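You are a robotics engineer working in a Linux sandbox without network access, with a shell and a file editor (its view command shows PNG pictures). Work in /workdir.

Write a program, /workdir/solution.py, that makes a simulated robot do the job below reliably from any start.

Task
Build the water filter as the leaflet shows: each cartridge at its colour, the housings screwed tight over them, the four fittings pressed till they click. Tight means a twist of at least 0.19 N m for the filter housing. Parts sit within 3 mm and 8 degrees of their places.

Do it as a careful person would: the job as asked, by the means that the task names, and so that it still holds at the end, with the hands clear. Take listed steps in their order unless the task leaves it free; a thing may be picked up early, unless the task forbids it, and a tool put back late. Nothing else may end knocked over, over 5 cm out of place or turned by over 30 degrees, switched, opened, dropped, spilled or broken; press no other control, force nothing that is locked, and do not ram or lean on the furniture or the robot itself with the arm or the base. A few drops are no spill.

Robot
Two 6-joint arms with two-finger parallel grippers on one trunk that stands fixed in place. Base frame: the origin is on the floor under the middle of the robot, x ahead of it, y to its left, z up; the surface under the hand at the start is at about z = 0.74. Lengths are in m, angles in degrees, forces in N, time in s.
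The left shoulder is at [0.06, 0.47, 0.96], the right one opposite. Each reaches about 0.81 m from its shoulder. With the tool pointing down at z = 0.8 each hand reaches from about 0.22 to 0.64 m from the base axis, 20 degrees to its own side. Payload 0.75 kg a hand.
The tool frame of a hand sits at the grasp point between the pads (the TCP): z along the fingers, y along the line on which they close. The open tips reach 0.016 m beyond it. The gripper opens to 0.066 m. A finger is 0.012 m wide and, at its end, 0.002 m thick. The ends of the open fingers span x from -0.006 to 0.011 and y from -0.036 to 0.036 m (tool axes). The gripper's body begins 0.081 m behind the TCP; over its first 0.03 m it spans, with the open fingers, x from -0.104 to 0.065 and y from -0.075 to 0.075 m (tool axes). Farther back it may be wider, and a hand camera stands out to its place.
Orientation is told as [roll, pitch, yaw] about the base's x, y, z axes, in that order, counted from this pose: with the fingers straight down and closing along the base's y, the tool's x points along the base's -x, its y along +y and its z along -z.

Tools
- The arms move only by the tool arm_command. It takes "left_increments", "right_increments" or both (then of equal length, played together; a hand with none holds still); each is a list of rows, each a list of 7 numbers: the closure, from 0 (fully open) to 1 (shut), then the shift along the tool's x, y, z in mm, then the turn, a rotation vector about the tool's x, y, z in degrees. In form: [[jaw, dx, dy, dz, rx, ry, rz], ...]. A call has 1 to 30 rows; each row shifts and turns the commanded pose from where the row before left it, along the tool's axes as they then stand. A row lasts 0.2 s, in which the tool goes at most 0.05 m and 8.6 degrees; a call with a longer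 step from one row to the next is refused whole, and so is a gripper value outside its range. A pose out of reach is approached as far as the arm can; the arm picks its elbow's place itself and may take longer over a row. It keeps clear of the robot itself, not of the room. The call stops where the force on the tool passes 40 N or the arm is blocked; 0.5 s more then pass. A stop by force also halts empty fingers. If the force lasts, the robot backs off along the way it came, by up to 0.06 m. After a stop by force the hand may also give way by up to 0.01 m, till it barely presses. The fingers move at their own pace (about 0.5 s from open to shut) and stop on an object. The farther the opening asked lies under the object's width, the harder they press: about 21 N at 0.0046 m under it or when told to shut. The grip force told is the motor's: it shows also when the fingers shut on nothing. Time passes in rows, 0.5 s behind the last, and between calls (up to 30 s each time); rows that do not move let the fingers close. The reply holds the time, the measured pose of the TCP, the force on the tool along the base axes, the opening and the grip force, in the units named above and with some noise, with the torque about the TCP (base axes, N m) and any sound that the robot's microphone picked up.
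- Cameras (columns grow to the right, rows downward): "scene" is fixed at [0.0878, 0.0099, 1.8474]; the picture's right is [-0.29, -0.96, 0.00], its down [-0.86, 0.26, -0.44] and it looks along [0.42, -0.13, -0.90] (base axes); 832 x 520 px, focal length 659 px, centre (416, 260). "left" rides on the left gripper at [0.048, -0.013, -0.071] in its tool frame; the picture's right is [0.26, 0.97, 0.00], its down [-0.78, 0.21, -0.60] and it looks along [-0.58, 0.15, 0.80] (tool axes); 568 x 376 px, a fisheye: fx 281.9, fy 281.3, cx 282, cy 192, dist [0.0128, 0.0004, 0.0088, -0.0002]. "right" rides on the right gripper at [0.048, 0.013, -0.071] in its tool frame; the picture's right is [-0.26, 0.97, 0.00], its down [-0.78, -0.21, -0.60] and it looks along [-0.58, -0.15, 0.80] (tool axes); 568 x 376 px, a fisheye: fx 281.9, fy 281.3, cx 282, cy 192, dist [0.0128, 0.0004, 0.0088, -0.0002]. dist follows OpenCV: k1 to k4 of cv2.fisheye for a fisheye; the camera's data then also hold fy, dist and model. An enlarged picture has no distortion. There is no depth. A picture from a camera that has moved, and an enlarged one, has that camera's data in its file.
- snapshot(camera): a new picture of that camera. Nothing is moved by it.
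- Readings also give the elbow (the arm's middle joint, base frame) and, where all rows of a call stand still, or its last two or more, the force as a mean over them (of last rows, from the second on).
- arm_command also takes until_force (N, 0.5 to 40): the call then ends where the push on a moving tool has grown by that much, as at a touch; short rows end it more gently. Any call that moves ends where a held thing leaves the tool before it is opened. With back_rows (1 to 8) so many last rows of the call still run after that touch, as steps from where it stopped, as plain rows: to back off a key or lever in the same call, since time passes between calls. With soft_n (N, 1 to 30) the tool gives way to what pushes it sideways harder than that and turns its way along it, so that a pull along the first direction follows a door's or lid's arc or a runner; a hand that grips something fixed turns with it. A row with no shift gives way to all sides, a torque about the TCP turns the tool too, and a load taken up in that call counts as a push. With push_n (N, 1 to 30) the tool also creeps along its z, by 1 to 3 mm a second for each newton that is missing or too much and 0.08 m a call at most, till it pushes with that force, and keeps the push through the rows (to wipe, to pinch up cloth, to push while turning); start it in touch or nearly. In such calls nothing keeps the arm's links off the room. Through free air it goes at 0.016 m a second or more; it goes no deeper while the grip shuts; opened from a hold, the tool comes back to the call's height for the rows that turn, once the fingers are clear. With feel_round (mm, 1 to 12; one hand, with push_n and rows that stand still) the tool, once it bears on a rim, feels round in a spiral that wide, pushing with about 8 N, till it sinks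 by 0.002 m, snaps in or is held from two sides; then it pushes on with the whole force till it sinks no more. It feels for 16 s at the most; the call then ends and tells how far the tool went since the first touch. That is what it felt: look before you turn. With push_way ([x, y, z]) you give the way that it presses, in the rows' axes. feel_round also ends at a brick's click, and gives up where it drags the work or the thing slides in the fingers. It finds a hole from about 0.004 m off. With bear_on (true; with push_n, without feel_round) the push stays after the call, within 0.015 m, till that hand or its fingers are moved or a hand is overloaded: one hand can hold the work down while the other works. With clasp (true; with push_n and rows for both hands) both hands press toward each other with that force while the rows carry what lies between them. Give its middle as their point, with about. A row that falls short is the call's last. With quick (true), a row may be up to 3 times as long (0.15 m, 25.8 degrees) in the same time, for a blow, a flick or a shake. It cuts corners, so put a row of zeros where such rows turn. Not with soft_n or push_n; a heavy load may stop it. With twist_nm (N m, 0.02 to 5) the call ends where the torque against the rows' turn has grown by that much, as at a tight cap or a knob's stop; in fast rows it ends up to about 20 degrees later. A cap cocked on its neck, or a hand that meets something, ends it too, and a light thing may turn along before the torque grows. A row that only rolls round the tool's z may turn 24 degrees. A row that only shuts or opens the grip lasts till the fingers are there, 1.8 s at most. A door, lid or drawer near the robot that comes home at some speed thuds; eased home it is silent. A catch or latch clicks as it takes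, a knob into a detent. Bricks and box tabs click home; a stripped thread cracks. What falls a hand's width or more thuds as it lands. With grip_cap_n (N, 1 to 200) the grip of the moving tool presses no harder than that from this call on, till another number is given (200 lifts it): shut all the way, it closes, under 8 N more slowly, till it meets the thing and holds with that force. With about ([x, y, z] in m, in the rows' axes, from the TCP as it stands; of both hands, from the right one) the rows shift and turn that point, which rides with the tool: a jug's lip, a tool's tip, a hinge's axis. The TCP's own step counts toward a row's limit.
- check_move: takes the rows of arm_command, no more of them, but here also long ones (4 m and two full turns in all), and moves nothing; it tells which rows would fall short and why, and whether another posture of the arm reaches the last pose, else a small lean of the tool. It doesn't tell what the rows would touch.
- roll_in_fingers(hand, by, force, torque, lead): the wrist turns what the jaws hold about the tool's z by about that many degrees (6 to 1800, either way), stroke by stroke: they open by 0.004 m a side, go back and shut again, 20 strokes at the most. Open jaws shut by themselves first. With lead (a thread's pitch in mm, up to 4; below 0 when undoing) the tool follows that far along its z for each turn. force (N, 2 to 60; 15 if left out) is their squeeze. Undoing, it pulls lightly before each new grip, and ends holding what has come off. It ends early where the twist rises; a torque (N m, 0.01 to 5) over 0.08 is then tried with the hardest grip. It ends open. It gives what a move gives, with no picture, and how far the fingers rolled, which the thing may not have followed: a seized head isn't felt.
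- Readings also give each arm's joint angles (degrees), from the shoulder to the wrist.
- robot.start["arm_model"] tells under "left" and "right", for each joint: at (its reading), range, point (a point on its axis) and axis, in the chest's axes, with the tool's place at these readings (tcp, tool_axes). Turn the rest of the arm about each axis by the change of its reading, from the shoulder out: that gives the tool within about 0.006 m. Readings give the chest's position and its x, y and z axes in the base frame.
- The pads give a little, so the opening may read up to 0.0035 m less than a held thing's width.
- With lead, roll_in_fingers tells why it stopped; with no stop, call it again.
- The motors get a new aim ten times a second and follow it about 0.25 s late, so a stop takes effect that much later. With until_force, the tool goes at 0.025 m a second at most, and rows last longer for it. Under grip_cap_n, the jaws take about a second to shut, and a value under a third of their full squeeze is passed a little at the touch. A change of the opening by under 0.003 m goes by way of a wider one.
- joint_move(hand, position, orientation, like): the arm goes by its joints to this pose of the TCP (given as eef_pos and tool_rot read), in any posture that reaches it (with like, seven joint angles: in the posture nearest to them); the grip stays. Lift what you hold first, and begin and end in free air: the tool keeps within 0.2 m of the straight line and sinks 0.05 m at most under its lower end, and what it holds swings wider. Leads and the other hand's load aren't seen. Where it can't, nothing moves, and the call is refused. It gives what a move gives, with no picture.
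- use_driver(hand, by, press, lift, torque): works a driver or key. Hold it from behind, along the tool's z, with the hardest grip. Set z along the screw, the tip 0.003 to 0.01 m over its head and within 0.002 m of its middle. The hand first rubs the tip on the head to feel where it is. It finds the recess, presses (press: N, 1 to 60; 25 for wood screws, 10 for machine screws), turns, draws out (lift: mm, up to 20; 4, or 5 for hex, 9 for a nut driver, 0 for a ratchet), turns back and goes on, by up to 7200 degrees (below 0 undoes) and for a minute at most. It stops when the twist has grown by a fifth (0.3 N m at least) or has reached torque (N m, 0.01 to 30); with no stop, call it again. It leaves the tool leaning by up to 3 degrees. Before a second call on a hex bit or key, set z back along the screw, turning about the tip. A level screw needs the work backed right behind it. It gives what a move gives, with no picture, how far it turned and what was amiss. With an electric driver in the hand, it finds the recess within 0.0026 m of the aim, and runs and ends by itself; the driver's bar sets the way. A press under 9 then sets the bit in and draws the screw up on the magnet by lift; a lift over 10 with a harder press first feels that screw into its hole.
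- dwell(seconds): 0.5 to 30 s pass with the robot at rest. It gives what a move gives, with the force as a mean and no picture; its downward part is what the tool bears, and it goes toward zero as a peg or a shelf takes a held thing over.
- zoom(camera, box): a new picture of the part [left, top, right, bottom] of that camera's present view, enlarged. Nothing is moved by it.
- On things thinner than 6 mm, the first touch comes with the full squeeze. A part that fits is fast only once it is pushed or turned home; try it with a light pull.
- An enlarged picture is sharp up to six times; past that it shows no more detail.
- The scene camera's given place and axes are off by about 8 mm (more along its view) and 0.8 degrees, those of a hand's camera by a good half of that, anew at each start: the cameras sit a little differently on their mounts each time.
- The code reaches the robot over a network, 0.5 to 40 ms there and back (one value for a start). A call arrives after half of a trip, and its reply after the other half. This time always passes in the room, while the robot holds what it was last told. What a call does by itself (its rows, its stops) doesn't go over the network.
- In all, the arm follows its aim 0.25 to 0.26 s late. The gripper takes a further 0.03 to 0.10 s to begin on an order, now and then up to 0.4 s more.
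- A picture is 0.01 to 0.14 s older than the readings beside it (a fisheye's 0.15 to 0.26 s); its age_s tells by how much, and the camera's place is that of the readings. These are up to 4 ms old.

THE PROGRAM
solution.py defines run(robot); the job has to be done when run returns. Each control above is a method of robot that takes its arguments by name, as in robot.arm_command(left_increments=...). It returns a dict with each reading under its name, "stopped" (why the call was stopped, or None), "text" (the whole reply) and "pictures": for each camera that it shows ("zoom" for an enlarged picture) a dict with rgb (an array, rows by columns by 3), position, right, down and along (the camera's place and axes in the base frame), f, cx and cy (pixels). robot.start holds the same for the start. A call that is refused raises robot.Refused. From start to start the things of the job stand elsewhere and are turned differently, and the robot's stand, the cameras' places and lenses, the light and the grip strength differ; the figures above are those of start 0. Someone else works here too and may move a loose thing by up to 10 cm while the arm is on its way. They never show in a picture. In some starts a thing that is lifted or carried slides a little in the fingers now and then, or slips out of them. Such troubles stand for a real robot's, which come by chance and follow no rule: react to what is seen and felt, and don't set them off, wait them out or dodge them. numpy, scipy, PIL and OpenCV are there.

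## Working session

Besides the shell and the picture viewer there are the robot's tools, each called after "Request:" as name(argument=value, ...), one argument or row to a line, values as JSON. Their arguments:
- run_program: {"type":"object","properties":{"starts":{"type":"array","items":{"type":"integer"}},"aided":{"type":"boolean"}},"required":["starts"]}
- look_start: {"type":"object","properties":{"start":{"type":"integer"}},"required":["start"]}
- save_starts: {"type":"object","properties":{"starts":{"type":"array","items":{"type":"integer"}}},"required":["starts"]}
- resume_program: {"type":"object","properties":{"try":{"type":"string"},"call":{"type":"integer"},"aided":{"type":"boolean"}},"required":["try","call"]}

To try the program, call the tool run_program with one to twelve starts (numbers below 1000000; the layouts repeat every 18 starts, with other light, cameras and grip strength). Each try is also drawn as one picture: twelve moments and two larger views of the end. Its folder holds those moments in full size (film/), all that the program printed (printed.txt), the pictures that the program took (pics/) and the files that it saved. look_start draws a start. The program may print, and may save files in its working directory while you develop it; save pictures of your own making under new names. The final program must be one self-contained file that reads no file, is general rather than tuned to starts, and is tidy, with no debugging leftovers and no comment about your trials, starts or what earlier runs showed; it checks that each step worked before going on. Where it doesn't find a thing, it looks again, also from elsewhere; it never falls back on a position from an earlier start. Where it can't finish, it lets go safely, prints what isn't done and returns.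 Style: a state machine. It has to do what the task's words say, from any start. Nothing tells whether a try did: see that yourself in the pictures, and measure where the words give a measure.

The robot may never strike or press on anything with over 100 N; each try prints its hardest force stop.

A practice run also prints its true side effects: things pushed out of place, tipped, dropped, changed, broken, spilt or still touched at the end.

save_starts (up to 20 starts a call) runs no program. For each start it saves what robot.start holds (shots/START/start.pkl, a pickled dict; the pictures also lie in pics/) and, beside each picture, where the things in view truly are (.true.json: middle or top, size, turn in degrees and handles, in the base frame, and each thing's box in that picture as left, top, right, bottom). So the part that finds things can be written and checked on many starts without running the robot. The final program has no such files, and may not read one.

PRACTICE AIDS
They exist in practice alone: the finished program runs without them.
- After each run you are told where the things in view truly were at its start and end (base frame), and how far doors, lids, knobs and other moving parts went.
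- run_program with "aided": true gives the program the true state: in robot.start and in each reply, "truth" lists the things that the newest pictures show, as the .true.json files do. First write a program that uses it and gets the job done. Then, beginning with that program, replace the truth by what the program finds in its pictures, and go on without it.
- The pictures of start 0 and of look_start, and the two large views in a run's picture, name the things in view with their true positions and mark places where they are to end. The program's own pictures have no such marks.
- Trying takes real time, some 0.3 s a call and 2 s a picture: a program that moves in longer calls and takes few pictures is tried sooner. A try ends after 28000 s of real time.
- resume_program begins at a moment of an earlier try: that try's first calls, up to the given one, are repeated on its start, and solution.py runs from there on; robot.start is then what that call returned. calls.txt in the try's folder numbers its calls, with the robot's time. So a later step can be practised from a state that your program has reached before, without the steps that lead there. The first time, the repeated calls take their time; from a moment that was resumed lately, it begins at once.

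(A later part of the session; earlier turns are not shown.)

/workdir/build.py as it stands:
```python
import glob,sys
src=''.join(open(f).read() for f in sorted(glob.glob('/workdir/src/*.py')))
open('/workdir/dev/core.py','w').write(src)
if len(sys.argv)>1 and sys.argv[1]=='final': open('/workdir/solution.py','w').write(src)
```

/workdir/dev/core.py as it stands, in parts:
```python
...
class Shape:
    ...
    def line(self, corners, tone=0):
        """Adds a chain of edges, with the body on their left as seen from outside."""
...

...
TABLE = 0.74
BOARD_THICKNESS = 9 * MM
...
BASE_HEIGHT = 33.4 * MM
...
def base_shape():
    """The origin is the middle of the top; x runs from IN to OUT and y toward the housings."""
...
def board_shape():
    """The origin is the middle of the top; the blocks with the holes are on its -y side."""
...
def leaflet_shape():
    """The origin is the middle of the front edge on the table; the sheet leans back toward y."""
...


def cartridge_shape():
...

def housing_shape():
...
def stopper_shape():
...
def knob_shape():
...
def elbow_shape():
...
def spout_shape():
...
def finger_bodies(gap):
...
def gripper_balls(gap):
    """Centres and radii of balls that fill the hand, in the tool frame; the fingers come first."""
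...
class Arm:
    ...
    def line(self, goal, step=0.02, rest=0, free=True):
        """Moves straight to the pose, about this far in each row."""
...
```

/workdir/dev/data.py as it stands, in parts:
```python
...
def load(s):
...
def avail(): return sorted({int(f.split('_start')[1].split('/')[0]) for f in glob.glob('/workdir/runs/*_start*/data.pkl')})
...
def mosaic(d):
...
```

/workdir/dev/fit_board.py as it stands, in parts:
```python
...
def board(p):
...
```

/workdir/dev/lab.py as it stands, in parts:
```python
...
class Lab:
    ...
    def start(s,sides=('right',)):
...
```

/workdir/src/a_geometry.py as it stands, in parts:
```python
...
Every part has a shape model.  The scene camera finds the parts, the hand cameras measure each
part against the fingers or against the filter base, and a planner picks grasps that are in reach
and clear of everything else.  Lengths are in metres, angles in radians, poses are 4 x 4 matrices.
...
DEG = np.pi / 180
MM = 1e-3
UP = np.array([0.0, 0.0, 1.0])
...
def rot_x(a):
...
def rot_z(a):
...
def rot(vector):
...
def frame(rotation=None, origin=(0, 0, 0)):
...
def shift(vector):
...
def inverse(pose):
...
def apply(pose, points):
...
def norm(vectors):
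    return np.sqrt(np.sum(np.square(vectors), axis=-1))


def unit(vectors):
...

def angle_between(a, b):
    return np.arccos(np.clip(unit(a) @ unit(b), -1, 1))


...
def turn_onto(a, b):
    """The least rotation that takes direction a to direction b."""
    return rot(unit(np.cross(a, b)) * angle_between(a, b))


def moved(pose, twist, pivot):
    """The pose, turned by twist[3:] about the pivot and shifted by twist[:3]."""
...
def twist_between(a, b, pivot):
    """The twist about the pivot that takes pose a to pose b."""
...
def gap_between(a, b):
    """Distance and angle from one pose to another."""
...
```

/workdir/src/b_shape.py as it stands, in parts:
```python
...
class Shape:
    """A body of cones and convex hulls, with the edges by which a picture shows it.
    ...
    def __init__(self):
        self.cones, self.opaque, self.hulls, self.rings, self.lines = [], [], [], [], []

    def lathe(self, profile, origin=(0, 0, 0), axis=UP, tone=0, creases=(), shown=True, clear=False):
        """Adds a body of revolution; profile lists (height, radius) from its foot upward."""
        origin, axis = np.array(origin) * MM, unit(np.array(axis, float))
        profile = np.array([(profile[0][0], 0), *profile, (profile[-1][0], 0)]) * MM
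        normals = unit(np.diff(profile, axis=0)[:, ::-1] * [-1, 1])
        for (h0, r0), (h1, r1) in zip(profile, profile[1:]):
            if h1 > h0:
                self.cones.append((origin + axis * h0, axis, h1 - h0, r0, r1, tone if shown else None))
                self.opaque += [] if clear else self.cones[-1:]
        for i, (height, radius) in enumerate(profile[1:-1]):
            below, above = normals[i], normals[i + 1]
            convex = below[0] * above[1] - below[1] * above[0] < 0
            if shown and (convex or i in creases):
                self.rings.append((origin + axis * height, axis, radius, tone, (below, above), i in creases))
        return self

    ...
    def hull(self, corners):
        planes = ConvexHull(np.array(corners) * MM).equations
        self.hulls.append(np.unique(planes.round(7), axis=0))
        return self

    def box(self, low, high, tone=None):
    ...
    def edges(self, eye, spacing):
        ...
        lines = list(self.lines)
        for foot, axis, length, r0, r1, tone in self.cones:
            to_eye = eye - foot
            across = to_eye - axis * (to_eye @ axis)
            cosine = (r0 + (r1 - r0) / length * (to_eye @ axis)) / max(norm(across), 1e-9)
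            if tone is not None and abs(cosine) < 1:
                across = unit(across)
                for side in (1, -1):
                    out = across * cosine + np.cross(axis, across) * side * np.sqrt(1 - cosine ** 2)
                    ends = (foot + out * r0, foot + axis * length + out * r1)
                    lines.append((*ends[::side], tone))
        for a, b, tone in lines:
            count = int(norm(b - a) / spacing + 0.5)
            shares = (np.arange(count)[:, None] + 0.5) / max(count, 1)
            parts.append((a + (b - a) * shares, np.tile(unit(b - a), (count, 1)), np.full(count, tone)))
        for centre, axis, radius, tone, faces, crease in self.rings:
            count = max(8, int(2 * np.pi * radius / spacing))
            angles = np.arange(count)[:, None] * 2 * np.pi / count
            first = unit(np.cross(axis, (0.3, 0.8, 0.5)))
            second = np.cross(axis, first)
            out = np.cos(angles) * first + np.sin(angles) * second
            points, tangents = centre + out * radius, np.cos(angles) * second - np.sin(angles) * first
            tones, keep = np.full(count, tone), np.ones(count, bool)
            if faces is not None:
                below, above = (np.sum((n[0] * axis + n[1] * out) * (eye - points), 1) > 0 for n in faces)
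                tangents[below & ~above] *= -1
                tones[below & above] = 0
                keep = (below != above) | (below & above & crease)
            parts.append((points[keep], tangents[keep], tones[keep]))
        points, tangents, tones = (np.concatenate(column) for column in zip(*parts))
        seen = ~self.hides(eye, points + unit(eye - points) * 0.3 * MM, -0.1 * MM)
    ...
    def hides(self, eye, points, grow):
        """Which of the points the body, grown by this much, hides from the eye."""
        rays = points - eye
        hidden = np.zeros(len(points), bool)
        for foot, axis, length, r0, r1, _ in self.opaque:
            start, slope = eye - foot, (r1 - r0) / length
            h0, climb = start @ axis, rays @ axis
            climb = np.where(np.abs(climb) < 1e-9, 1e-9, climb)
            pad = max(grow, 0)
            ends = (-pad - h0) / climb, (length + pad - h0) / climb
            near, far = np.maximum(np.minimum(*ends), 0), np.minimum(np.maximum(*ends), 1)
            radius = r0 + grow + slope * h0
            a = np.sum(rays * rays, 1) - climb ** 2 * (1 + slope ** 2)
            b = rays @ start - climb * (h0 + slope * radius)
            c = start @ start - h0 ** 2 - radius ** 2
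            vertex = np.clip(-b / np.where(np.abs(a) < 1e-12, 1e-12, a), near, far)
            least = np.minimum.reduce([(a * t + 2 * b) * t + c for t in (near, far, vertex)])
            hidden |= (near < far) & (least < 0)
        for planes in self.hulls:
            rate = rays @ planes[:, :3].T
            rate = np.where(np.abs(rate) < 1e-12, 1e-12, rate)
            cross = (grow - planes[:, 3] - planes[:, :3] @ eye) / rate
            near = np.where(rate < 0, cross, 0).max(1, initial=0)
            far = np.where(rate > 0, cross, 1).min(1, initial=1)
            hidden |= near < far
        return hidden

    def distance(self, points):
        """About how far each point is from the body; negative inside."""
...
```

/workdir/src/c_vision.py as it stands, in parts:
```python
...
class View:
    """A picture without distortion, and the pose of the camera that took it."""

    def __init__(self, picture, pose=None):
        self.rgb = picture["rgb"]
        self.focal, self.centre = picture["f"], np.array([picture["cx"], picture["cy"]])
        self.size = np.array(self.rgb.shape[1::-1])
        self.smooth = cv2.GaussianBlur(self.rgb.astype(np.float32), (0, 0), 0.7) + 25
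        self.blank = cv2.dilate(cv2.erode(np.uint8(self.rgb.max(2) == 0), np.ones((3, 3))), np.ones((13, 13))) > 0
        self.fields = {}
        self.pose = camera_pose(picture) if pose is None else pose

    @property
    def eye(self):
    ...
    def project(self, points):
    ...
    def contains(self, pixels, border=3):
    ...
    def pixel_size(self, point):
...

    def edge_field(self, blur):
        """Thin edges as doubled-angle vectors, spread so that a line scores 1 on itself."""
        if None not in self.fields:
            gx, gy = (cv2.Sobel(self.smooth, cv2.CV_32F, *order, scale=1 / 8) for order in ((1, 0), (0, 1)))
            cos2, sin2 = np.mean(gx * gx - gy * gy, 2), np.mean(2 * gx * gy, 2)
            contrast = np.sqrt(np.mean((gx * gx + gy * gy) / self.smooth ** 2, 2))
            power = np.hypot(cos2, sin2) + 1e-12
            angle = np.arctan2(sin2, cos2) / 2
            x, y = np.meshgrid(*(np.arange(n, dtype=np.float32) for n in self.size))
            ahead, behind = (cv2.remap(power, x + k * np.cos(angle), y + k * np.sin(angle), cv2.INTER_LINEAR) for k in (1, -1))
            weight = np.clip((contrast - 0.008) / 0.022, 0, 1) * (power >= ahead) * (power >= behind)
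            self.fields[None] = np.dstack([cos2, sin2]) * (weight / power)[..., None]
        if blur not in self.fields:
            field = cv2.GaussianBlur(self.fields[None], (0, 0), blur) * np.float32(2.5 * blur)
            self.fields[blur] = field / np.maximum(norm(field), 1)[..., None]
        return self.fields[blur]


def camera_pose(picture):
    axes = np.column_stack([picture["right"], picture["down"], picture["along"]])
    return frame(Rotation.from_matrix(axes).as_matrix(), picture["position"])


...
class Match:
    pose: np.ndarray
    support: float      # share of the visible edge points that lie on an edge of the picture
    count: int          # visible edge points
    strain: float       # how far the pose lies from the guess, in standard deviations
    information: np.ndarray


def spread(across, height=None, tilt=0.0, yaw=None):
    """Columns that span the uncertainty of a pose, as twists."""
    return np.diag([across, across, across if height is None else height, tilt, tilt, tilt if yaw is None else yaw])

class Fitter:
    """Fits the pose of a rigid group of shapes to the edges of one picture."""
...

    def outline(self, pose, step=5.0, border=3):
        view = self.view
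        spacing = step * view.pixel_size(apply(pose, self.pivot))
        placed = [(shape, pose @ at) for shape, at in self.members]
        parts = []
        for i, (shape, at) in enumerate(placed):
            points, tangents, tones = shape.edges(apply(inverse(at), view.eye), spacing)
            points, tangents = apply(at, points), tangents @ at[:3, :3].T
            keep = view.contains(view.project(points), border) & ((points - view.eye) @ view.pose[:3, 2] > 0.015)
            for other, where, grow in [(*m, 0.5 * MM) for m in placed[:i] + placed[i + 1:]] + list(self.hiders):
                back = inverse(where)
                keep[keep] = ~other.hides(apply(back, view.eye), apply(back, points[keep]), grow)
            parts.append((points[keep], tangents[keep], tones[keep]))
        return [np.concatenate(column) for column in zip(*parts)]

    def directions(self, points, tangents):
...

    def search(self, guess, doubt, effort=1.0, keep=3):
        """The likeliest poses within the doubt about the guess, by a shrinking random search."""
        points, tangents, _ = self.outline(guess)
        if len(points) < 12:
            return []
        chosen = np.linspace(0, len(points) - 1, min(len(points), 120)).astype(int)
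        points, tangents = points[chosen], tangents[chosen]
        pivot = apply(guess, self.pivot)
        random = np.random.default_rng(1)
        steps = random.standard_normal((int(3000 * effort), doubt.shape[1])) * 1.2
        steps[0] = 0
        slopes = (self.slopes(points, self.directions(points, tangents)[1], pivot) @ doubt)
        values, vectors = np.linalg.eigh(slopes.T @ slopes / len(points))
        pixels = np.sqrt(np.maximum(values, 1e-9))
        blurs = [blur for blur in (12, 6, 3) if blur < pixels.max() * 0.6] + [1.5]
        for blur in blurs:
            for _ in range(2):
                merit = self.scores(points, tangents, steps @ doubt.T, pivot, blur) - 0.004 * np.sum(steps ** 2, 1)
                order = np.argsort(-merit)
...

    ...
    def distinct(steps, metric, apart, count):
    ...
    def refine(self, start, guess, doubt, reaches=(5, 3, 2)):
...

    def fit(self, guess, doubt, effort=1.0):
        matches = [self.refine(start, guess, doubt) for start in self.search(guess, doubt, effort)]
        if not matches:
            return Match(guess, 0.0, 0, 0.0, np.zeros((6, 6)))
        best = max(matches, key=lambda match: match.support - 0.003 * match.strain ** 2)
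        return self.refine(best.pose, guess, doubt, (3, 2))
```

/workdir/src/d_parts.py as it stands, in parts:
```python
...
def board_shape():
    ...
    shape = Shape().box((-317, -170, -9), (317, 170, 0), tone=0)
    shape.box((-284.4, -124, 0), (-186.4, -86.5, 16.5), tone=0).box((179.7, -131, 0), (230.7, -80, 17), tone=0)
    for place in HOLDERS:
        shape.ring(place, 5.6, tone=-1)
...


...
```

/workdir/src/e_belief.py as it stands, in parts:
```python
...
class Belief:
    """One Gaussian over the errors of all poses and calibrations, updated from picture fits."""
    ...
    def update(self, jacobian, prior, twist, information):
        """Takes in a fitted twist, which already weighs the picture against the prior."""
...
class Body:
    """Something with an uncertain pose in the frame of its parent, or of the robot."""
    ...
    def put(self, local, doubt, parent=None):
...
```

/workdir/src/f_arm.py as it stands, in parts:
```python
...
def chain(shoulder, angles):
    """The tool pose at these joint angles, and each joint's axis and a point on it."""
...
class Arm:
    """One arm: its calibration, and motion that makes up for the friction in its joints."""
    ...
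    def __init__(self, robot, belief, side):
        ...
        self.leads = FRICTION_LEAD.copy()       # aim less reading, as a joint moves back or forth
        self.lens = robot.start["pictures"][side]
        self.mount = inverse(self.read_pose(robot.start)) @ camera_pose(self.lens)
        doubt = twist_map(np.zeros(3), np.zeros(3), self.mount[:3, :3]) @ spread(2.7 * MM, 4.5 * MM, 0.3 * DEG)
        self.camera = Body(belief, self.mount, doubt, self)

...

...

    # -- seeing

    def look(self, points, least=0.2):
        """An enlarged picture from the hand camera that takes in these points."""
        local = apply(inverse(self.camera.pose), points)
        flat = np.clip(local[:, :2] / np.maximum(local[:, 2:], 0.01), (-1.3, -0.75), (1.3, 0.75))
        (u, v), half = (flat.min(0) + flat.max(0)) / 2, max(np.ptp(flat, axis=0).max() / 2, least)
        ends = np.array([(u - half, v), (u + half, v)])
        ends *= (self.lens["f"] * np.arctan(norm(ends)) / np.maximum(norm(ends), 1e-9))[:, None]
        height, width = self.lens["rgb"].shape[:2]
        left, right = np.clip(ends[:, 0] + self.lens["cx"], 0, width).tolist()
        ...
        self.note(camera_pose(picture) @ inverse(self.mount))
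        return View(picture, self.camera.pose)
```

```bash
cd /workdir; python3 - <<'E'
s=open('src/b_shape.py').read()
s=s.replace("self.cones, self.opaque, self.hulls, self.rings, self.lines = [], [], [], [], []",
"self.cones, self.opaque, self.hulls, self.rings, self.lines = [], [], [], [], []\n        self.points = np.zeros((0, 3))      # spread over the surface")
s=s.replace('''                self.opaque += [] if clear else self.cones[-1:]
''','''                self.opaque += [] if clear else self.cones[-1:]
                for share in np.linspace(0, 1, int((h1 - h0) / 0.02) + 2):
                    rim = circle(axis, 12 if r0 > 0.008 else 6)[0] * (r0 + (r1 - r0) * share)
                    self.points = np.vstack([self.points, origin + axis * (h0 + (h1 - h0) * share) + rim])
''')
s=s.replace('''        self.hulls.append(np.unique(planes.round(7), axis=0))
''','''        self.hulls.append(np.unique(planes.round(7), axis=0))
        self.points = np.vstack([self.points, np.array(corners) * MM])
''')
s=s.replace('''            count = max(8, int(2 * np.pi * radius / spacing))
            angles = np.arange(count)[:, None] * 2 * np.pi / count
            first = unit(np.cross(axis, (0.3, 0.8, 0.5)))
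            second = np.cross(axis, first)
            out = np.cos(angles) * first + np.sin(angles) * second
            points, tangents = centre + out * radius, np.cos(angles) * second - np.sin(angles) * first
''','''            count = max(8, int(2 * np.pi * radius / spacing))
            out, tangents = circle(axis, count)
            points = centre + out * radius
''')
s=s.replace("np.cross(axis, across)","cross(axis, across)").replace("            cross = (grow - planes","            entry = (grow - planes").replace("rate < 0, cross, 0","rate < 0, entry, 0").replace("rate > 0, cross, 1","rate > 0, entry, 1")
open('src/b_shape.py','w').write(s)
s=open('src/a_geometry.py').read()
s=s.replace('''def angle_between''','''def cross(a, b):
    return np.array([a[1] * b[2] - a[2] * b[1], a[2] * b[0] - a[0] * b[2], a[0] * b[1] - a[1] * b[0]])


def circle(axis, count):
    """Directions all round the axis, and the tangents there."""
    angles = np.arange(count)[:, None] * 2 * np.pi / count
    first = unit(cross(axis, (0.3, 0.8, 0.5)))
    second = cross(axis, first)
    return np.cos(angles) * first + np.sin(angles) * second, np.cos(angles) * second - np.sin(angles) * first


def angle_between''').replace("rot(unit(np.cross(a, b))","rot(unit(cross(a, b))")
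open('src/a_geometry.py','w').write(s)

s=open('src/c_vision.py').read()
s=s.replace('''    """A picture without distortion, and the pose of the camera that took it."""

    def __init__(self, picture, pose=None):
        self.rgb = picture["rgb"]
''','''    """A picture without distortion, and the camera that took it."""

    def __init__(self, picture, camera):
        self.rgb, self.camera = picture["rgb"], camera
''').replace("        self.pose = camera_pose(picture) if pose is None else pose\n","        self.pose = camera.pose\n")
s=s.replace('''    def edge_field(self, blur):''','''    def colours(self, pixels):
        """Brightness, redness and blueness at the pixels, as logarithms against the camera's white."""
        x, y = np.moveaxis(np.clip(pixels, 0, self.size - 1).astype(int), -1, 0)
        red, green, blue = np.moveaxis(np.log((self.smooth[y, x] - 25) / self.camera.white + 0.05), -1, 0)
        return np.stack([(red + green + blue) / 3, red - green, blue - green], -1)

    def edge_field(self, blur):''')
open('src/c_vision.py','w').write(s)

s=open('src/e_belief.py').read()
s+='''

class Camera(Body):
    white = np.full(3, 230.0)       # how it shows the top of the filter base
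'''
open('src/e_belief.py','w').write(s)

s=open('src/f_arm.py').read()
s=s.replace("self.camera = Body(belief, self.mount, doubt, self)","self.camera = Camera(belief, self.mount, doubt, self)").replace("return View(picture, self.camera.pose)","return View(picture, self.camera)")
s=s.replace('''    # -- seeing
''','''    # -- seeing

    def shape(self):
        """The arm's links and hand, roughly, as they hide things from the scene camera."""
        tool, _, places = chain(self.shoulder, self.angles)
        shape = Shape().hull(np.vstack([apply(tool, gripper_balls(self.gap)[0]) + 0.02 * way for way in (*np.eye(3), *-np.eye(3))]) / MM)
        for a, b in zip(places[1:4] / MM, np.array([*places[2:4], apply(tool, (0, 0, -0.1))]) / MM):
            shape.lathe([(-40, 55), (norm(b - a) + 20, 55)], a, b - a)
        return shape
''')
open('src/f_arm.py','w').write(s)
E
cat > src/g_world.py <<'E'


# ------------------------------------------------------------------------------------- world

STANDING, UPSIDE_DOWN = np.eye(3), rot_x(np.pi)
LYING, LYING_OVER = rot_x(np.pi / 2), rot_x(-np.pi / 2)


@dataclass(eq=False)
class Kind:
    name: str
    shape: Shape
    middle: tuple               # a point near its centre, in millimetres
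    rests: tuple                # the ways in which it can rest on a level surface
    round: bool = True
    colour: tuple = None        # the usual colour as View.colours gives it, and the tolerance
    probes: tuple = ()          # heights on its axis where it shows this colour
    roughness: float = 0.15     # how far its edges may lie from the model's, in millimetres
    support: float = 0.5        # how much of its outline a picture must bear out


def cartridge_kind(name, colour, tolerance):
    return Kind(name, cartridge_shape(), (0, 0, 45.6), (STANDING, LYING), colour=(colour, tolerance), probes=(15, 35, 55))


BASE = Kind("filter base", base_shape(), (0, 0, 0), (STANDING,), False)
BOARD = Kind("board", board_shape(), (0, 0, 0), (STANDING,), False, roughness=0.5, support=0.45)
LEAFLET = Kind("leaflet", leaflet_shape(), (0, 70, 132), (STANDING,), False, roughness=3.0, support=0.35)
SEDIMENT = cartridge_kind("sediment cartridge", (-0.25, 0.05, -0.17), (0.4, 0.07, 0.12))
CARBON = cartridge_kind("carbon cartridge", (-1.6, 0, 0), (0.75, 0.15, 0.2))
FINE = cartridge_kind("fine cartridge", (-1.0, -0.4, 0.5), (0.8, 0.25, 0.25))
HOUSING = Kind("housing", housing_shape(), (0, 0, 55.5), (STANDING, LYING, UPSIDE_DOWN),
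               colour=((-0.75, -0.17, 0.07), (0.5, 0.15, 0.17)), probes=(45, 60, 75, 90), support=0.45)
STOPPER = Kind("vent stopper", stopper_shape(), (0, 0, 19), (STANDING, rot_x(1.4), UPSIDE_DOWN),
               colour=((-1.0, 0.85, -0.1), (0.9, 0.35, 0.4)), probes=(18, 22, 26), roughness=0.3)
KNOB = Kind("tap knob", knob_shape(), (0, 0, 9.5), (STANDING, LYING),
            colour=((-1.45, 0, 0), (0.8, 0.15, 0.2)), probes=(5, 10, 15), roughness=0.3)
ELBOW = Kind("inlet elbow", elbow_shape(), (4, 0, 24), (LYING, LYING_OVER, UPSIDE_DOWN), False,
             colour=((-0.8, -0.03, 0.06), (0.55, 0.12, 0.16)), probes=(16, 24, 32), roughness=0.3)
SPOUT = Kind("spout", spout_shape(), (15, 0, 55), (rot_x(1.67), rot_x(-1.67)), False, roughness=0.5, support=0.42)


class Thing(Body):
    """A thing in the room.  Its parent is the arm that holds it or the base that it sits in."""

    def __init__(self, belief, kind):
        super().__init__(belief, np.eye(4), spread(0), pivot=np.array(kind.middle) * MM)
        self.kind, self.shape, self.known = kind, kind.shape, False
        self.radius = norm(self.shape.points - self.pivot).max()

    @property
    def points(self):
        return apply(self.pose, self.shape.points)


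class World:
    """What is known of the room, and how pictures add to it."""

    AREA = np.array([(0.2, -0.75), (0.95, 0.45)])

    def __init__(self, robot):
        self.robot, self.belief = robot, Belief()
        self.arms = [Arm(robot, self.belief, side) for side in ("right", "left")]
        self.lens = robot.start["pictures"]["scene"]
        self.camera = Camera(self.belief, camera_pose(self.lens), spread(8 * MM, 12 * MM, 0.8 * DEG))
        kinds = BASE, BOARD, LEAFLET, FINE, CARBON, SEDIMENT, HOUSING, HOUSING, HOUSING, STOPPER, KNOB, ELBOW, SPOUT
        self.things = [Thing(self.belief, kind) for kind in kinds]
        self.base, self.board, self.leaflet, *self.parts = self.things
        self.clothes = Shape()
        self.rigid = []         # parts that are fast on the base and help to find it

    def known(self, *left_out):
        return [thing for thing in self.things if thing.known and thing not in left_out]

    def level(self, points):
        """The height of the table, the board or its blocks under each point."""
        height = np.full(points.shape[:-1], TABLE)
        if self.board.known:
            local = apply(inverse(self.board.pose), points)
            for corners in self.board.shape.points.reshape(-1, 8, 3):
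                low, high = corners.min(0), corners.max(0)
                over = np.all((local[..., :2] > low[:2]) & (local[..., :2] < high[:2]), -1)
                height[over] = TABLE + BOARD_THICKNESS + high[2]
        return height

    # -- pictures of the scene camera

    def scene_pixels(self, points):
        local = apply(inverse(self.camera.pose), points)
        return local[:, :2] / local[:, 2:] * self.lens["f"] + (self.lens["cx"], self.lens["cy"])

    def scene_zoom(self, corner, size):
        return self.robot.zoom(camera="scene", box=[*corner.tolist(), *(corner + size).tolist()])["pictures"]["zoom"]

    def close_up(self, points):
        """An enlarged picture from the scene camera that takes in these points."""
        whole, pixels = np.array(self.lens["rgb"].shape[1::-1]), self.scene_pixels(points)
        size = whole * np.clip(np.max((np.ptp(pixels, axis=0) + 12) / whole), 1 / 6, 1)
        corner = np.clip((pixels.min(0) + pixels.max(0) - size) / 2, 0, whole - size)
        return View(self.scene_zoom(corner, size), self.camera)

    def overview(self):
        """The scene camera's whole view, pieced together at twice its size."""
        half = np.array(self.lens["rgb"].shape[1::-1]) / 2
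        tiles = [[self.scene_zoom(half * (column, row), half) for column in (0, 1)] for row in (0, 1)]
        rgb = np.vstack([np.hstack([tile["rgb"] for tile in row]) for row in tiles])
        return View({**tiles[0][0], "rgb": rgb}, self.camera)

    # -- measuring

    def fitter(self, view, thing):
        view.pose = view.camera.pose
        riders = [other for other in self.known() if other.parent is thing]
        members = [(thing.shape, np.eye(4))] + [(other.shape, other.local) for other in riders if other in self.rigid]
        hiders = [(other.shape, other.pose, 1 * MM) for other in self.known(thing, self.board)
                  if not (other in riders and other in self.rigid) and (thing.known or other not in riders)]
        for arm in self.arms:
            if arm.camera is view.camera:
                hiders.append((finger_bodies(arm.gap), arm.pose, 1 * MM))
            elif view.camera is self.camera:
                hiders.append((arm.shape(), np.eye(4), 0))
        return Fitter(view, members, thing.pivot, hiders, thing.kind.roughness * MM)

    def measure(self, view, thing, effort=1.0, fitter=None):
        """Fits the thing near where it is believed to be.  None: too little of it is in view."""
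        fitter = fitter or self.fitter(view, thing)
        pivot = thing.middle
        jacobian = thing.jacobian(pivot) - view.camera.jacobian(pivot)
        prior = jacobian @ self.belief.covariance @ jacobian.T + spread(0.15 * MM, tilt=0.05 * DEG) ** 2
        doubt = np.linalg.cholesky(prior)
        if len(fitter.outline(thing.pose)[0]) < 20:
            return None
        match = fitter.fit(thing.pose, doubt, effort) if effort else fitter.refine(thing.pose, thing.pose, doubt)
        if match.support < thing.kind.support or match.strain > 6:
            return False
        self.belief.update(jacobian, prior, twist_between(thing.pose, match.pose, pivot), match.information)
        return True

    def take_white(self, view):
        """Notes how this camera shows the white top of the base."""
        top = apply(self.base.pose, np.array([(x, -16, 0) for x in range(-120, 121, 10)]) * MM)
        pixels = view.project(top)
        x, y = pixels[view.contains(pixels)].astype(int).T
        if len(x) > 5:
            view.camera.white = np.percentile(view.rgb[y, x], 75, axis=0)

    # -- finding

    def has_colour(self, view, kind, points):
        mean, tolerance = kind.colour
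        return np.all(np.abs(view.colours(view.project(points)) - mean) < tolerance, -1)

    def places(self, view, thing, rest, hiders, near):
        """Where the thing's middle might be if it rests in this way."""
        kind, step = thing.kind, 0.004 + 0.04 * thing.radius
        low, high = self.AREA if near is None else (near[:2] - 0.13, near[:2] + 0.13)
        x, y = np.meshgrid(*(np.arange(a, b, step) for a, b in zip(low, high + (0.12 * (kind is LEAFLET), 0))))
        places = np.column_stack([x.ravel(), y.ravel(), 0 * x.ravel()])
        ground = {BASE: TABLE + BOARD_THICKNESS + BASE_HEIGHT - 26.5 * MM, BOARD: TABLE, LEAFLET: TABLE}
        places[:, 2] = ground.get(kind, self.level(places)) - ((thing.shape.points - thing.pivot) @ rest[2]).min()
        places = places[view.contains(view.project(places)) & ((places - view.eye) @ view.pose[:3, 2] > 0.05)]
        if kind.colour:
            places = places[self.has_colour(view, kind, places)]
        if thing in self.parts:
            places = places[self.clothes.distance(places) > -0.02]
            for shape, pose, _ in hiders:
                if shape is not HOUSING.shape:
                    back = inverse(pose)
                    places = places[~shape.hides(apply(back, view.eye), apply(back, places), -2 * MM)]
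            for other in self.known(thing, self.board):
                places = places[other.shape.distance(apply(inverse(other.pose), places)) > 0.004]
        return places, step

    def sweep(self, view, thing, near):
        """Rough poses at which the thing's outline lies on edges of the picture, best first."""
        fitter, found = self.fitter(view, thing), []
        bare = Fitter(view, fitter.members, thing.pivot)
        for rest in thing.kind.rests:
            places, step = self.places(view, thing, rest, fitter.hiders, near)
            if not len(places):
                continue
            if thing.kind.round and abs(rest[2, 2]) > 0.9:
                mains, turns = [0.0], np.zeros(1)
            else:
                mains = [-np.pi / 2] if thing.kind in (BOARD, LEAFLET) else np.arange(8) * np.pi / 4
                count = int(np.ceil(np.pi / 4 * thing.radius / (1.5 * step)))
                turns = (np.arange(count) - (count - 1) / 2) * np.pi / 4 / count
            size = np.median(norm(places - view.eye)) * (0.15 if thing in self.parts else 0.4)
            cells = np.unique(np.floor(places[:, :2] / size), axis=0, return_inverse=True)[1].ravel()
            for cell in range(cells.max() + 1):
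                group = places[cells == cell]
                centre = group[norm(group - group.mean(0)).argmin()]
                blur = float(np.clip(2 ** np.round(np.log2(0.55 * step / view.pixel_size(centre))), 1, 16))
                twists = np.array([(*(place - centre), 0, 0, turn) for place in group for turn in turns])
                for main in mains:
                    pose = frame(rot_z(main) @ rest, centre) @ shift(-thing.pivot)
                    points, tangents, _ = bare.outline(pose, 3.0, None)
                    chosen = np.linspace(0, len(points) - 1, min(len(points), 70)).astype(int)
                    scores = np.concatenate([bare.scores(points[chosen], tangents[chosen], twists[k:k + 8000], centre, blur)
                                             for k in range(0, len(twists), 8000)])
                    for best in bare.distinct(twists[np.argsort(-scores)[:60]], np.eye(6, 3), 3 * step, 2):
                        score = scores[np.all(twists == best, 1)][0]
                        found.append((score, moved(pose, best, centre), step))
        return sorted(found, key=lambda entry: -entry[0])

    def rest_doubt(self, thing, pose, across, yaw):
        """The doubt about a thing that rests on something, given that about its place and turn."""
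        if thing not in self.parts:
            return spread(across, 1.5 * MM, 0.4 * DEG, yaw)
        if abs(pose[2, 2]) < 0.9 or not thing.kind.round:
            return spread(across, 3.5 * MM, 7 * DEG, yaw)
        steps = np.ptp(self.level(apply(pose, thing.shape.points))) > 0 and thing.kind is KNOB
        return spread(across, 3 * MM, (12 if steps else 1.5) * DEG, 1 * DEG)

    def find(self, view, thing, near=None):
        """Looks for the thing all over the picture, or near a place."""
        thing.known, kind = False, thing.kind
        fitter, tried, matches = self.fitter(view, thing), [], []
        for _, pose, step in self.sweep(view, thing, near):
            if len(tried) < 8 and all(np.any(np.array(gap_between(pose, other)) > (2 * step, 0.5)) for other in tried):
                tried.append(pose)
                doubt = self.rest_doubt(thing, pose, step, step / thing.radius)
                if thing not in self.parts:
                    doubt += spread(0, 10 * MM, 0.6 * DEG, 0)
                matches.append(fitter.fit(pose, doubt, 0.15))
        matches = [match for match in matches if match.count >= 12 and self.looks_like(view, kind, match.pose)]
        matches.sort(key=lambda match: -match.support)
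        sharp, closer = [], []
        for match in matches[:4]:
            if match.support < max(0.7 * kind.support, 0.8 * matches[0].support):
                break
            points = apply(match.pose, thing.shape.points)
            shown = [other for other in closer + [view] * (view.camera is not self.camera or thing not in self.parts)
                     if other is view or other.contains(other.project(points), 0).all()]
            closer += [] if shown else [self.close_up(points)]
            picture = (shown or closer[::-1])[0]
            doubt = self.rest_doubt(thing, match.pose, 2 * MM, 2 * MM / thing.radius)
            sharp.append((self.fitter(picture, thing).fit(match.pose, doubt, 0.15), picture))
        if sharp:
            match, picture = max(sharp, key=lambda entry: entry[0].support)
            thing.put(match.pose, self.rest_doubt(thing, match.pose, 0.05, 0.2))
            thing.known = bool(self.measure(picture, thing, 0))
        return thing.known

    def looks_like(self, view, kind, pose):
        return not kind.colour or self.has_colour(view, kind, apply(pose, np.outer(kind.probes, UP) * MM)).mean() > 0.5

    def find_clothes(self, view):
        """Takes large patches of strong colour on the table for heaps of cloth."""
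        cell = 0.005
        x, y = np.meshgrid(np.arange(0.1, 1.0, cell), np.arange(-0.95, 0.65, cell))
        ground = np.dstack([x, y, 0 * x + TABLE + 0.03])
        pixels = view.project(ground)
        strong = (norm(view.colours(pixels)[..., 1:]) > 0.55) & view.contains(pixels)
        strong = cv2.morphologyEx(np.uint8(strong), cv2.MORPH_CLOSE, np.ones((3, 3)))
        strong = cv2.morphologyEx(strong, cv2.MORPH_OPEN, cv2.getStructuringElement(cv2.MORPH_ELLIPSE, (13, 13)))
        count, labels = cv2.connectedComponents(cv2.erode(strong, np.ones((5, 5))))
        self.clothes = Shape()
        for label in range(1, count):
            patch = ground[labels == label][:, :2]
            rim = patch[(patch @ circle(UP, 10)[0][:, :2].T).argmax(0)]
            crown = (rim + patch.mean(0)) / 2
            corners = [(*xy, z) for ring, z in ((rim, TABLE), (rim, TABLE + 0.03), (crown, TABLE + 0.085)) for xy in ring]
            self.clothes.hull(np.array(corners) / MM)

    def survey(self):
        """Looks with the scene camera for everything whose place isn't known."""
        view = self.overview()
        for thing in self.things:
            if not thing.known and self.find(view, thing) and thing is self.base:
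                self.take_white(view)
                self.find_clothes(view)
E
python3 - <<'E'
s=open('/workdir/src/c_vision.py').read()
s=s.replace('''    def outline(self, pose, step=5.0, border=3):
        view''','''    def outline(self, pose, step=5.0, border=3):
        """The edges that the camera sees; with no border, also those outside the picture."""
        view''')
s=s.replace('''            keep = view.contains(view.project(points), border) & ((points - view.eye) @ view.pose[:3, 2] > 0.015)
''','''            keep = (points - view.eye) @ view.pose[:3, 2] > 0.015
            if border is not None:
                keep &= view.contains(view.project(points), border)
''')
open('/workdir/src/c_vision.py','w').write(s)
E
cat > dev/fake.py <<'E'
from shapefit import *
import pickle,time,sys
np.set_printoptions(precision=2,suppress=True,linewidth=200)
class Fake:
    def __init__(s,n):
        s.d=data.load(n); s.start=pickle.load(open(f'/workdir/shots/{n}/start.pkl','rb')); s.M=data.mosaic(s.d); s.n=0
        for h,sg in (('left',1),('right',-1)):
            s.start[h+'_eef_pos']=[.06+.28*np.cos(70*DEG),sg*(.47+.28*np.sin(70*DEG)),1.06]; s.start[h+'_tool_rot']=[0,0,sg*70]
    def zoom(s,camera,box):
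        s.n+=1; L=s.d['scene']; k=832/(box[2]-box[0]); c=dict(L,f=L['f']*k,cx=(L['cx']-box[0])*k,cy=(L['cy']-box[1])*k); out=None
        for src in [s.M]+([z for t,z in s.d['zooms']] if k>2.1 else []):
            r=c['f']/src['f']; A=np.array([[r,0,c['cx']-r*src['cx']+(r-1)/2],[0,r,c['cy']-r*src['cy']+(r-1)/2]])
            im=cv2.warpAffine(src['rgb'],A,(832,520),flags=cv2.INTER_CUBIC,borderMode=cv2.BORDER_REPLICATE); m=cv2.warpAffine(np.ones((src['rgb'].shape[:2]),np.uint8),A,(832,520),flags=cv2.INTER_NEAREST)>0
            if out is None: out=im
            else: out[m]=im[m]
        c['rgb']=out; return {'pictures':{'zoom':c}}
def check(W,truth):
    tb=[t for t in truth if t['name']=='filter base'][0]
    fix=frame(rot_z(tb['yaw']*DEG),[*tb['centre'][:2],.7824])@inverse(W.base.pose) if W.base.known else np.eye(4); out=[]
    for th in W.things:
        if not th.known: out.append(th.kind.name+' MISSING'); continue
        if th not in W.parts: continue
        p=apply(fix,th.points); loc=th.shape.points; c=apply(fix@th.pose,(loc.min(0)+loc.max(0))/2)
        ts=[t for t in truth if th.kind.name in t['name']]
        if not ts: out.append(th.kind.name+' notruth'); continue
        t=min(ts,key=lambda t:norm(c-t['centre'])); e=norm(c-t['centre'])/MM; tilt=np.degrees(np.arccos(th.pose[2,2]))
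        if e>(9 if th.kind is SPOUT else 6) or abs(tilt-t['tilt'])>8: out.append(f"{th.kind.name} e{e:.0f} tilt {tilt:.0f}/{t['tilt']}")
    return out
if __name__=='__main__':
    for n in map(int,sys.argv[1:]) if sys.argv[1:] else data.avail():
        R=Fake(n); W=World(R); t=time.time(); sup=[]
        orig=Fitter.refine
        def m(view,thing,effort=1,fitter=None,f=W.measure):
            def rf(self,*a): r=orig(self,*a); sup.append(round(r.support*100)); return r
            Fitter.refine=rf; r=f(view,thing,effort,fitter); Fitter.refine=orig; return r
        W.measure=m; W.survey()
        print(n,f'{time.time()-t:.0f}s z{R.n}',*sup,len(W.clothes.hulls),check(W,R.d['truth']),flush=True)
        W.robot=None; del W.measure
        for a in W.arms: a.robot=None
        pickle.dump(([(th.known,th.pose) for th in W.things],W.clothes),open(f'/workdir/dev/w{n}.pkl','wb'))
E
python3 build.py; cd dev; timeout 500 python3 fake.py 0 1 2
```

```text
0 40s z20 93 92 99 89 82 86 80 79 77 85 86 69 80 3 ['fine cartridge e22 tilt 0/0', 'carbon cartridge e18 tilt 1/0', 'sediment cartridge e30 tilt 2/0', 'housing e18 tilt 1/0', 'housing e19 tilt 1/0', 'housing e19 tilt 1/0', 'vent stopper e11 tilt 2/0', 'inlet elbow e20 tilt 144/90', 'spout e21 tilt 86/96']
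1 31s z20 94 91 100 85 88 71 76 73 73 87 95 91 86 3 ['fine cartridge e19 tilt 0/0', 'carbon cartridge e24 tilt 2/0', 'sediment cartridge e13 tilt 2/0', 'housing e20 tilt 0/0', 'housing e17 tilt 89/90', 'housing e21 tilt 0/0', 'vent stopper e10 tilt 2/0', 'tap knob e14 tilt 1/0', 'spout e9 tilt 96/96']
2 36s z19 86 88 100 91 92 80 75 75 68 90 87 77 85 3 ['fine cartridge e18 tilt 1/0', 'carbon cartridge e18 tilt 1/0', 'sediment cartridge e22 tilt 2/0', 'housing e26 tilt 0/0', 'housing e29 tilt 1/0', 'housing e26 tilt 1/0', 'vent stopper e16 tilt 2/0', 'tap knob e16 tilt 1/0', 'spout e14 tilt 106/96']
```

```bash
cd /workdir; python3 - <<'E'
s=open('src/g_world.py').read()
a=s.index("    def measure("); b=s.index("    def take_white")
s=s[:a]+'''    def measure(self, view, thing, effort=1.0, start=None, fitter=None):
        """Fits the thing near where it is believed to be.  None: too little of it is in view."""
        fitter = fitter or self.fitter(view, thing)
        pivot = thing.middle
        jacobian = thing.jacobian(pivot) - view.camera.jacobian(pivot)
        prior = jacobian @ self.belief.covariance @ jacobian.T + spread(0.15 * MM, tilt=0.05 * DEG) ** 2
        doubt = np.linalg.cholesky(prior)
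        if len(fitter.outline(thing.pose)[0]) < 20:
            return None
        match = fitter.fit(thing.pose, doubt, effort) if start is None else fitter.refine(start, thing.pose, doubt, (3, 2))
        if match.support < thing.kind.support or match.strain > 6.5:
            return False
        self.belief.update(jacobian, prior, twist_between(thing.pose, match.pose, pivot), match.information)
        return True

'''+s[b:]
a=s.index("    def rest_doubt("); b=s.index("    def looks_like")
s=s[:a]+'''    def rest_doubt(self, thing, pose, across, yaw):
        """The doubt about a thing that rests on something, given that about its place and turn."""
        if thing not in self.parts:
            return spread(across, *{BASE: (2 * MM, 0.7 * DEG), BOARD: (0.5 * MM, 0.1 * DEG), LEAFLET: (6 * MM, DEG)}[thing.kind], yaw)
        uneven = np.ptp(self.level(thing.pivot * 0 + apply(pose, thing.pivot + 1.15 * (thing.shape.points - thing.pivot)))) > 0
        if abs(pose[2, 2]) < 0.9 or not thing.kind.round:
            return spread(across, (4 if uneven else 1.5) * MM, (12 if uneven else 5) * DEG, yaw)
        return spread(across, (4 if uneven else 1) * MM, (12 if uneven and thing.kind is KNOB else 0.7) * DEG, DEG)

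    def find(self, view, thing, near=None):
        """Looks for the thing all over the picture, or near a place."""
        thing.known, kind = False, thing.kind
        fitter, tried = self.fitter(view, thing), []
        unsure = spread(0) if thing in self.parts else spread(0, 10 * MM, 0.7 * DEG, 0)
        rough = self.sweep(view, thing, near)
        for score, pose, step in rough:
            fresh = all(np.any(np.array(gap_between(pose, other)) > (2 * step, 0.5)) for _, other in tried)
            if fresh and len(tried) < 6 and score > 0.6 * rough[0][0]:
                tried.append((fitter.fit(pose, self.rest_doubt(thing, pose, step, step / thing.radius) + unsure, 0.15, 1), pose))
        tried = [(match, pose) for match, pose in tried if match.count >= 12 and self.looks_like(view, kind, match.pose)]
        tried.sort(key=lambda entry: -entry[0].merit)
        pictures, sharp = [view] if view.camera is not self.camera or thing not in self.parts else [], []
        for match, pose in tried[:4]:
            if match.support > max(0.7 * kind.support, 0.8 * tried[0][0].support):
                points = apply(match.pose, thing.shape.points)
                shown = [other for other in pictures if other is view or other.contains(other.project(points), 0).all()]
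                pictures += [] if shown else [self.close_up(points)]
                picture = shown[0] if shown else pictures[-1]
                doubt = self.rest_doubt(thing, pose, step, step / thing.radius) + unsure
                sharp.append((self.fitter(picture, thing).refine(match.pose, pose, doubt, (6, 4, 3, 2)), pose, picture))
        if sharp:
            match, pose, picture = max(sharp, key=lambda entry: entry[0].merit)
            thing.put(pose, self.rest_doubt(thing, pose, 0.05, 0.2))
            thing.known = bool(self.measure(picture, thing, start=match.pose))
        return thing.known

'''.replace("thing.pivot * 0 + ","")+s[b:]
s=s.replace("kinds = BASE, BOARD, LEAFLET","kinds = BOARD, BASE, LEAFLET").replace("self.base, self.board, self.leaflet, *","self.board, self.base, self.leaflet, *")
open('src/g_world.py','w').write(s)
s=open('src/c_vision.py').read()
s=s.replace('''    information: np.ndarray
''','''    information: np.ndarray

    @property
    def merit(self):
        return self.support - 0.003 * self.strain ** 2
''').replace('''    def fit(self, guess, doubt, effort=1.0):
        matches = [self.refine(start, guess, doubt) for start in self.search(guess, doubt, effort)]''','''    def fit(self, guess, doubt, effort=1.0, keep=3):
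        matches = [self.refine(start, guess, doubt) for start in self.search(guess, doubt, effort, keep)]''').replace("key=lambda match: match.support - 0.003 * match.strain ** 2","key=lambda match: match.merit").replace("def search(self, guess, doubt, effort=1.0, keep=3)","def search(self, guess, doubt, effort, keep)")
open('src/c_vision.py','w').write(s)
s=open('dev/fake.py').read()
s=s.replace("def m(view,thing,effort=1,fitter=None,f=W.measure)","def m(view,thing,effort=1,start=None,fitter=None,f=W.measure)").replace("r=f(view,thing,effort,fitter)","r=f(view,thing,effort,start,fitter)")
open('dev/fake.py','w').write(s)
E
python3 build.py; cd dev; timeout 500 python3 -m cProfile -s tottime fake.py 0 2 | head -28 | cut -c1-170
```

```text
0 40s z19 89 92 99 55 63 65 53 50 44 81 84 50 82 3 ['housing MISSING', 'inlet elbow e7 tilt 167/90']
2 41s z17 83 85 98 85 64 59 58 52 51 91 85 78 84 3 ['fine cartridge e14 tilt 0/0', 'housing e15 tilt 0/0', 'housing e4 tilt 180/0', 'spout e3 tilt 106/96']
         11063115 function calls (11046569 primitive calls) in 82.989 seconds

   Ordered by: internal time

   ncalls  tottime  percall  cumtime  percall filename:lineno(function)
     6110   23.513    0.004   34.749    0.006 core.py:383(scores)
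      688    9.146    0.013    9.146    0.013 {warpAffine}
     8484    5.441    0.001    5.441    0.001 {remap}
   785940    4.974    0.000    4.974    0.000 {method 'reduce' of 'numpy.ufunc' objects}
    13965    4.739    0.000    6.694    0.000 core.py:223(hides)
     6561    4.445    0.001   17.069    0.003 core.py:190(edges)
       26    3.282    0.126   58.551    2.252 core.py:1047(sweep)
    18330    2.889    0.000    2.889    0.000 core.py:392(<genexpr>)
    62045    1.434    0.000    2.720    0.000 core.py:82(circle)
   392633    1.361    0.000    4.440    0.000 core.py:70(norm)
       36    1.308    0.036   10.497    0.292 fake.py:9(zoom)
   608249    1.117    0.000    3.817    0.000 fromnumeric.py:69(_wrapreduction)
   358063    1.030    0.000    1.030    0.000 {built-in method numpy.array}
   607894    0.956    0.000    4.932    0.000 fromnumeric.py:2338(sum)
   140304    0.949    0.000    1.555    0.000 core.py:214(<genexpr>)
    18685    0.844    0.000    0.844    0.000 core.py:42(rot)
   190460    0.803    0.000    2.568    0.000 core.py:74(unit)
       43    0.623    0.014    0.623    0.014 {GaussianBlur}
    80398    0.586    0.000    1.055    0.000 _shape_base_impl.py:1211(tile)
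     6561    0.583    0.000   20.594    0.003 core.py:361(outline)
     6052    0.528    0.000    0.528    0.000 {method 'argsort' of 'numpy.ndarray' objects}
```

```bash
cd /workdir; python3 - <<'E'
s=open('src/g_world.py').read()
a=s.index("    def places("); b=s.index("    def rest_doubt")
s=s[:a]+'''    def places(self, view, thing, rest, step, near):
        """Where the thing's middle might be if it rests in this way."""
        kind = thing.kind
        low, high = self.AREA if near is None else (near[:2] - 0.13, near[:2] + 0.13)
        x, y = np.meshgrid(*(np.arange(a, b, step) for a, b in zip(low, high + (0.12 * (kind is LEAFLET), 0))))
        places = np.column_stack([x.ravel(), y.ravel(), 0 * x.ravel()])
        ground = {BASE: TABLE + BOARD_THICKNESS + BASE_HEIGHT - 26.5 * MM, BOARD: TABLE, LEAFLET: TABLE}
        places[:, 2] = ground.get(kind, self.level(places)) - ((thing.shape.points - thing.pivot) @ rest[2]).min()
        places = places[view.contains(view.project(places)) & ((places - view.eye) @ view.pose[:3, 2] > 0.05)]
        if kind.colour:
            places = places[self.has_colour(view, kind, places)]
        if thing in self.parts and len(places):
            places = places[view.is_busy(places, min(thing.radius, 0.035)) & (self.clothes.distance(places) > -0.02)]
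            for other in self.known(thing, self.board):
                if other.kind is not HOUSING:
                    back = inverse(other.pose)
                    places = places[~other.shape.hides(apply(back, view.eye), apply(back, places), -2 * MM)]
        return places

    def sweep(self, view, thing, step, near):
        """Rough poses at which the thing's outline lies on edges of the picture, best first."""
        fitter, found = Fitter(view, self.fitter(view, thing).members, thing.pivot), []
        for rest in thing.kind.rests:
            places = self.places(view, thing, rest, step, near)
            if not len(places):
                continue
            if thing.kind.round and abs(rest[2, 2]) > 0.9:
                mains, turns = [0.0], [0.0]
            else:
                mains = [-np.pi / 2] if thing.kind in (BOARD, LEAFLET) else np.arange(6) * np.pi / 3
                count = int(np.ceil(np.pi / 3 * thing.radius / (1.5 * step)))
                turns = (np.arange(count) - (count - 1) / 2) * np.pi / 3 / count
            size = np.median(norm(places - view.eye)) * (0.2 if thing in self.parts else 0.13)
            cells = np.floor(places[:, :2] / size) @ (1, 1000)
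            for cell in np.unique(cells):
                group = places[cells == cell]
                centre = group[norm(group - group.mean(0)).argmin()]
                for main in mains:
                    pose = frame(rot_z(main) @ rest, centre) @ shift(-thing.pivot)
                    found += fitter.slide(pose, group, turns, step)
        return sorted(found, key=lambda entry: -entry[0])

'''+s[b:]
s=s.replace('''        rough = self.sweep(view, thing, near)
        for score, pose, step in rough:
''','''        step = 0.004 + 0.03 * thing.radius
        if kind not in view.sweeps:
            view.sweeps[kind] = self.sweep(view, thing, step, near)
        rough = [entry for entry in view.sweeps[kind][:150] if self.has_room(thing, entry[1])]
        for score, pose in rough:
''')
s=s.replace('''    def looks_like(''','''    def has_room(self, thing, pose):
        core = apply(pose, thing.pivot + 0.6 * (thing.shape.points[::5] - thing.pivot))
        return thing not in self.parts or all(other.distance(core).min() > 0 for other in self.known(thing, self.board, self.leaflet))

    def looks_like(''')
s=s.replace('''        return apply(self.pose, self.shape.points)
''','''        return apply(self.pose, self.shape.points)

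    def distance(self, points):
        return self.shape.distance(apply(inverse(self.pose), points))
''')
s=s.replace("(6, 4, 3, 2)), pose, picture","(8, 5, 3, 2)), pose, picture")
open('src/g_world.py','w').write(s)
s=open('src/c_vision.py').read()
s=s.replace("        self.fields = {}\n","        self.fields, self.sweeps = {}, {}\n")
s=s.replace('''

def camera_pose''','''
    def is_busy(self, points, radius):
        """Whether the picture has edges within this distance of each point."""
        self.edge_field(1.5)
        width = 2 * int(radius / self.pixel_size(np.median(points, axis=0))) + 5
        amount = cv2.blur(norm(self.fields[None]), (width, width)) * width
        x, y = self.project(points).astype(int).T
        return amount[y, x] > 0.9


def camera_pose''')
s=s.replace('''    def search(self, guess''','''    def slide(self, pose, places, turns, step):
        """The best poses among those with the pivot at these places and turned by these angles."""
        view, pivot, found = self.view, apply(pose, self.pivot), []
        points, tangents, _ = self.outline(pose, 3.0, None)
        chosen = np.linspace(0, len(points) - 1, min(len(points), 72)).astype(int)
        field = view.edge_field(float(np.clip(2 ** np.round(np.log2(0.55 * step / view.pixel_size(pivot))), 1, 16)))
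        offsets = (view.project(places) - view.project(pivot)).astype(np.float32)
        for turn in turns:
            pixels, along = self.directions((points[chosen] - pivot) @ rot_z(turn).T + pivot, tangents[chosen] @ rot_z(turn).T)
            weights = np.column_stack([along[:, 1] ** 2 - along[:, 0] ** 2, -2 * along[:, 0] * along[:, 1]]) / len(chosen)
            values = cv2.remap(field, offsets[:, None] + pixels.astype(np.float32), None, cv2.INTER_NEAREST)
            scores = values.reshape(len(places), -1) @ weights.ravel().astype(np.float32)
            for _ in range(3):
                best = scores.argmax()
                found.append((scores[best], turn, places[best]))
                scores[norm(places - places[best]) < 3 * step] = -1
        found.sort(key=lambda entry: -entry[0])
        return [(score, frame(rot_z(turn), place) @ shift(-pivot) @ pose) for score, turn, place in found[:8]]

    def search(self, guess''')
open('src/c_vision.py','w').write(s)
s=open('src/a_geometry.py').read()
s=s.replace("return np.sqrt(np.sum(np.square(vectors), axis=-1))","return np.sqrt(np.einsum(\"...k,...k\", vectors, vectors))")
open('src/a_geometry.py','w').write(s)
s=open('src/d_parts.py').read()
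s=s.replace('''    shape.box((-284.4''','''    shape.line([(317, -170, -9), (-317, -170, -9), (-317, 170, -9), (317, 170, -9), (317, -170, -9)])
    shape.box((-284.4''')
open('src/d_parts.py','w').write(s)
s=open('dev/fake.py').read()
s=s.replace("([z for t,z in s.d['zooms']] if k>2.1 else [])","([z for t,z in s.d['zooms'] if norm(np.array([(416-z['cx'])/z['f']-(416-c['cx'])/c['f'],(260-z['cy'])/z['f']-(260-c['cy'])/c['f']]))<.12] if k>2.1 else [])")
s=s.replace("Fitter.refine=orig; return r","Fitter.refine=orig; V and print(thing.kind.name,sup[-1],twist_between(camera_pose(W.lens),W.camera.pose,np.array([.5,-.1,.75]))*([1e3]*3+[57.3]*3)); return r").replace("if __name__","V=os.environ.get('V')\nif __name__")
open('dev/fake.py','w').write(s)
E
python3 build.py; cd dev; V=1 timeout 500 python3 fake.py 0 2 | cut -c1-170
```

```text
board 83 [ 5.23  9.98  9.58  0.55 -0.29 -0.03]
filter base 92 [ 5.03 10.02  9.42  0.54 -0.28 -0.02]
leaflet 99 [ 5.64  9.87  9.28  0.53 -0.29 -0.01]
fine cartridge 57 [ 6.18  4.85  7.79  0.23 -0.31  0.03]
carbon cartridge 64 [ 7.31  1.32  6.73  0.01 -0.38  0.05]
sediment cartridge 80 [ 7.66  0.24  6.03 -0.06 -0.39  0.07]
housing 53 [ 8.32  0.81  5.76 -0.03 -0.43  0.06]
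housing 51 [ 8.22  1.37  5.5   0.02 -0.42  0.05]
housing 40 [ 8.22  1.37  5.5   0.02 -0.42  0.05]
vent stopper 81 [ 8.23  1.39  5.48  0.01 -0.42  0.06]
tap knob 84 [ 8.13  1.37  5.5   0.02 -0.42  0.05]
inlet elbow 82 [ 8.23  1.63  5.58  0.03 -0.42  0.06]
spout 76 [ 8.19  1.65  5.59  0.03 -0.42  0.07]
0 23s z18 83 92 99 57 64 80 53 51 40 81 84 82 76 3 ['sediment cartridge e25 tilt 2/0', 'housing MISSING', 'spout e4 tilt 87/96']
board 83 [  7.4  -14.37  12.35  -0.79  -0.42   0.01]
filter base 85 [  6.71 -15.87  12.22  -0.87  -0.38   0.01]
leaflet 98 [  8.61 -15.52  12.37  -0.87  -0.49   0.04]
fine cartridge 85 [  5.73 -18.81  11.44  -1.07  -0.32   0.06]
carbon cartridge 64 [  4.84 -22.68  10.21  -1.3   -0.27   0.08]
sediment cartridge 61 [  4.63 -23.58  10.06  -1.36  -0.27   0.09]
housing 58 [  3.61 -21.57   9.88  -1.23  -0.19   0.08]
housing 52 [  3.3  -21.89  10.03  -1.24  -0.17   0.08]
housing 53 [  3.6  -21.62   9.98  -1.22  -0.19   0.08]
vent stopper 89 [  3.34 -21.36  10.08  -1.21  -0.17   0.07]
tap knob 85 [  3.42 -21.24  10.02  -1.2   -0.18   0.07]
inlet elbow 78 [  3.35 -21.01  10.07  -1.19  -0.17   0.09]
spout 82 [  3.32 -20.84  10.12  -1.18  -0.16   0.11]
2 24s z17 83 85 98 85 64 61 58 52 53 89 85 78 82 3 ['fine cartridge e14 tilt 0/0', 'housing e14 tilt 0/0', 'housing e4 tilt 180/0']
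```

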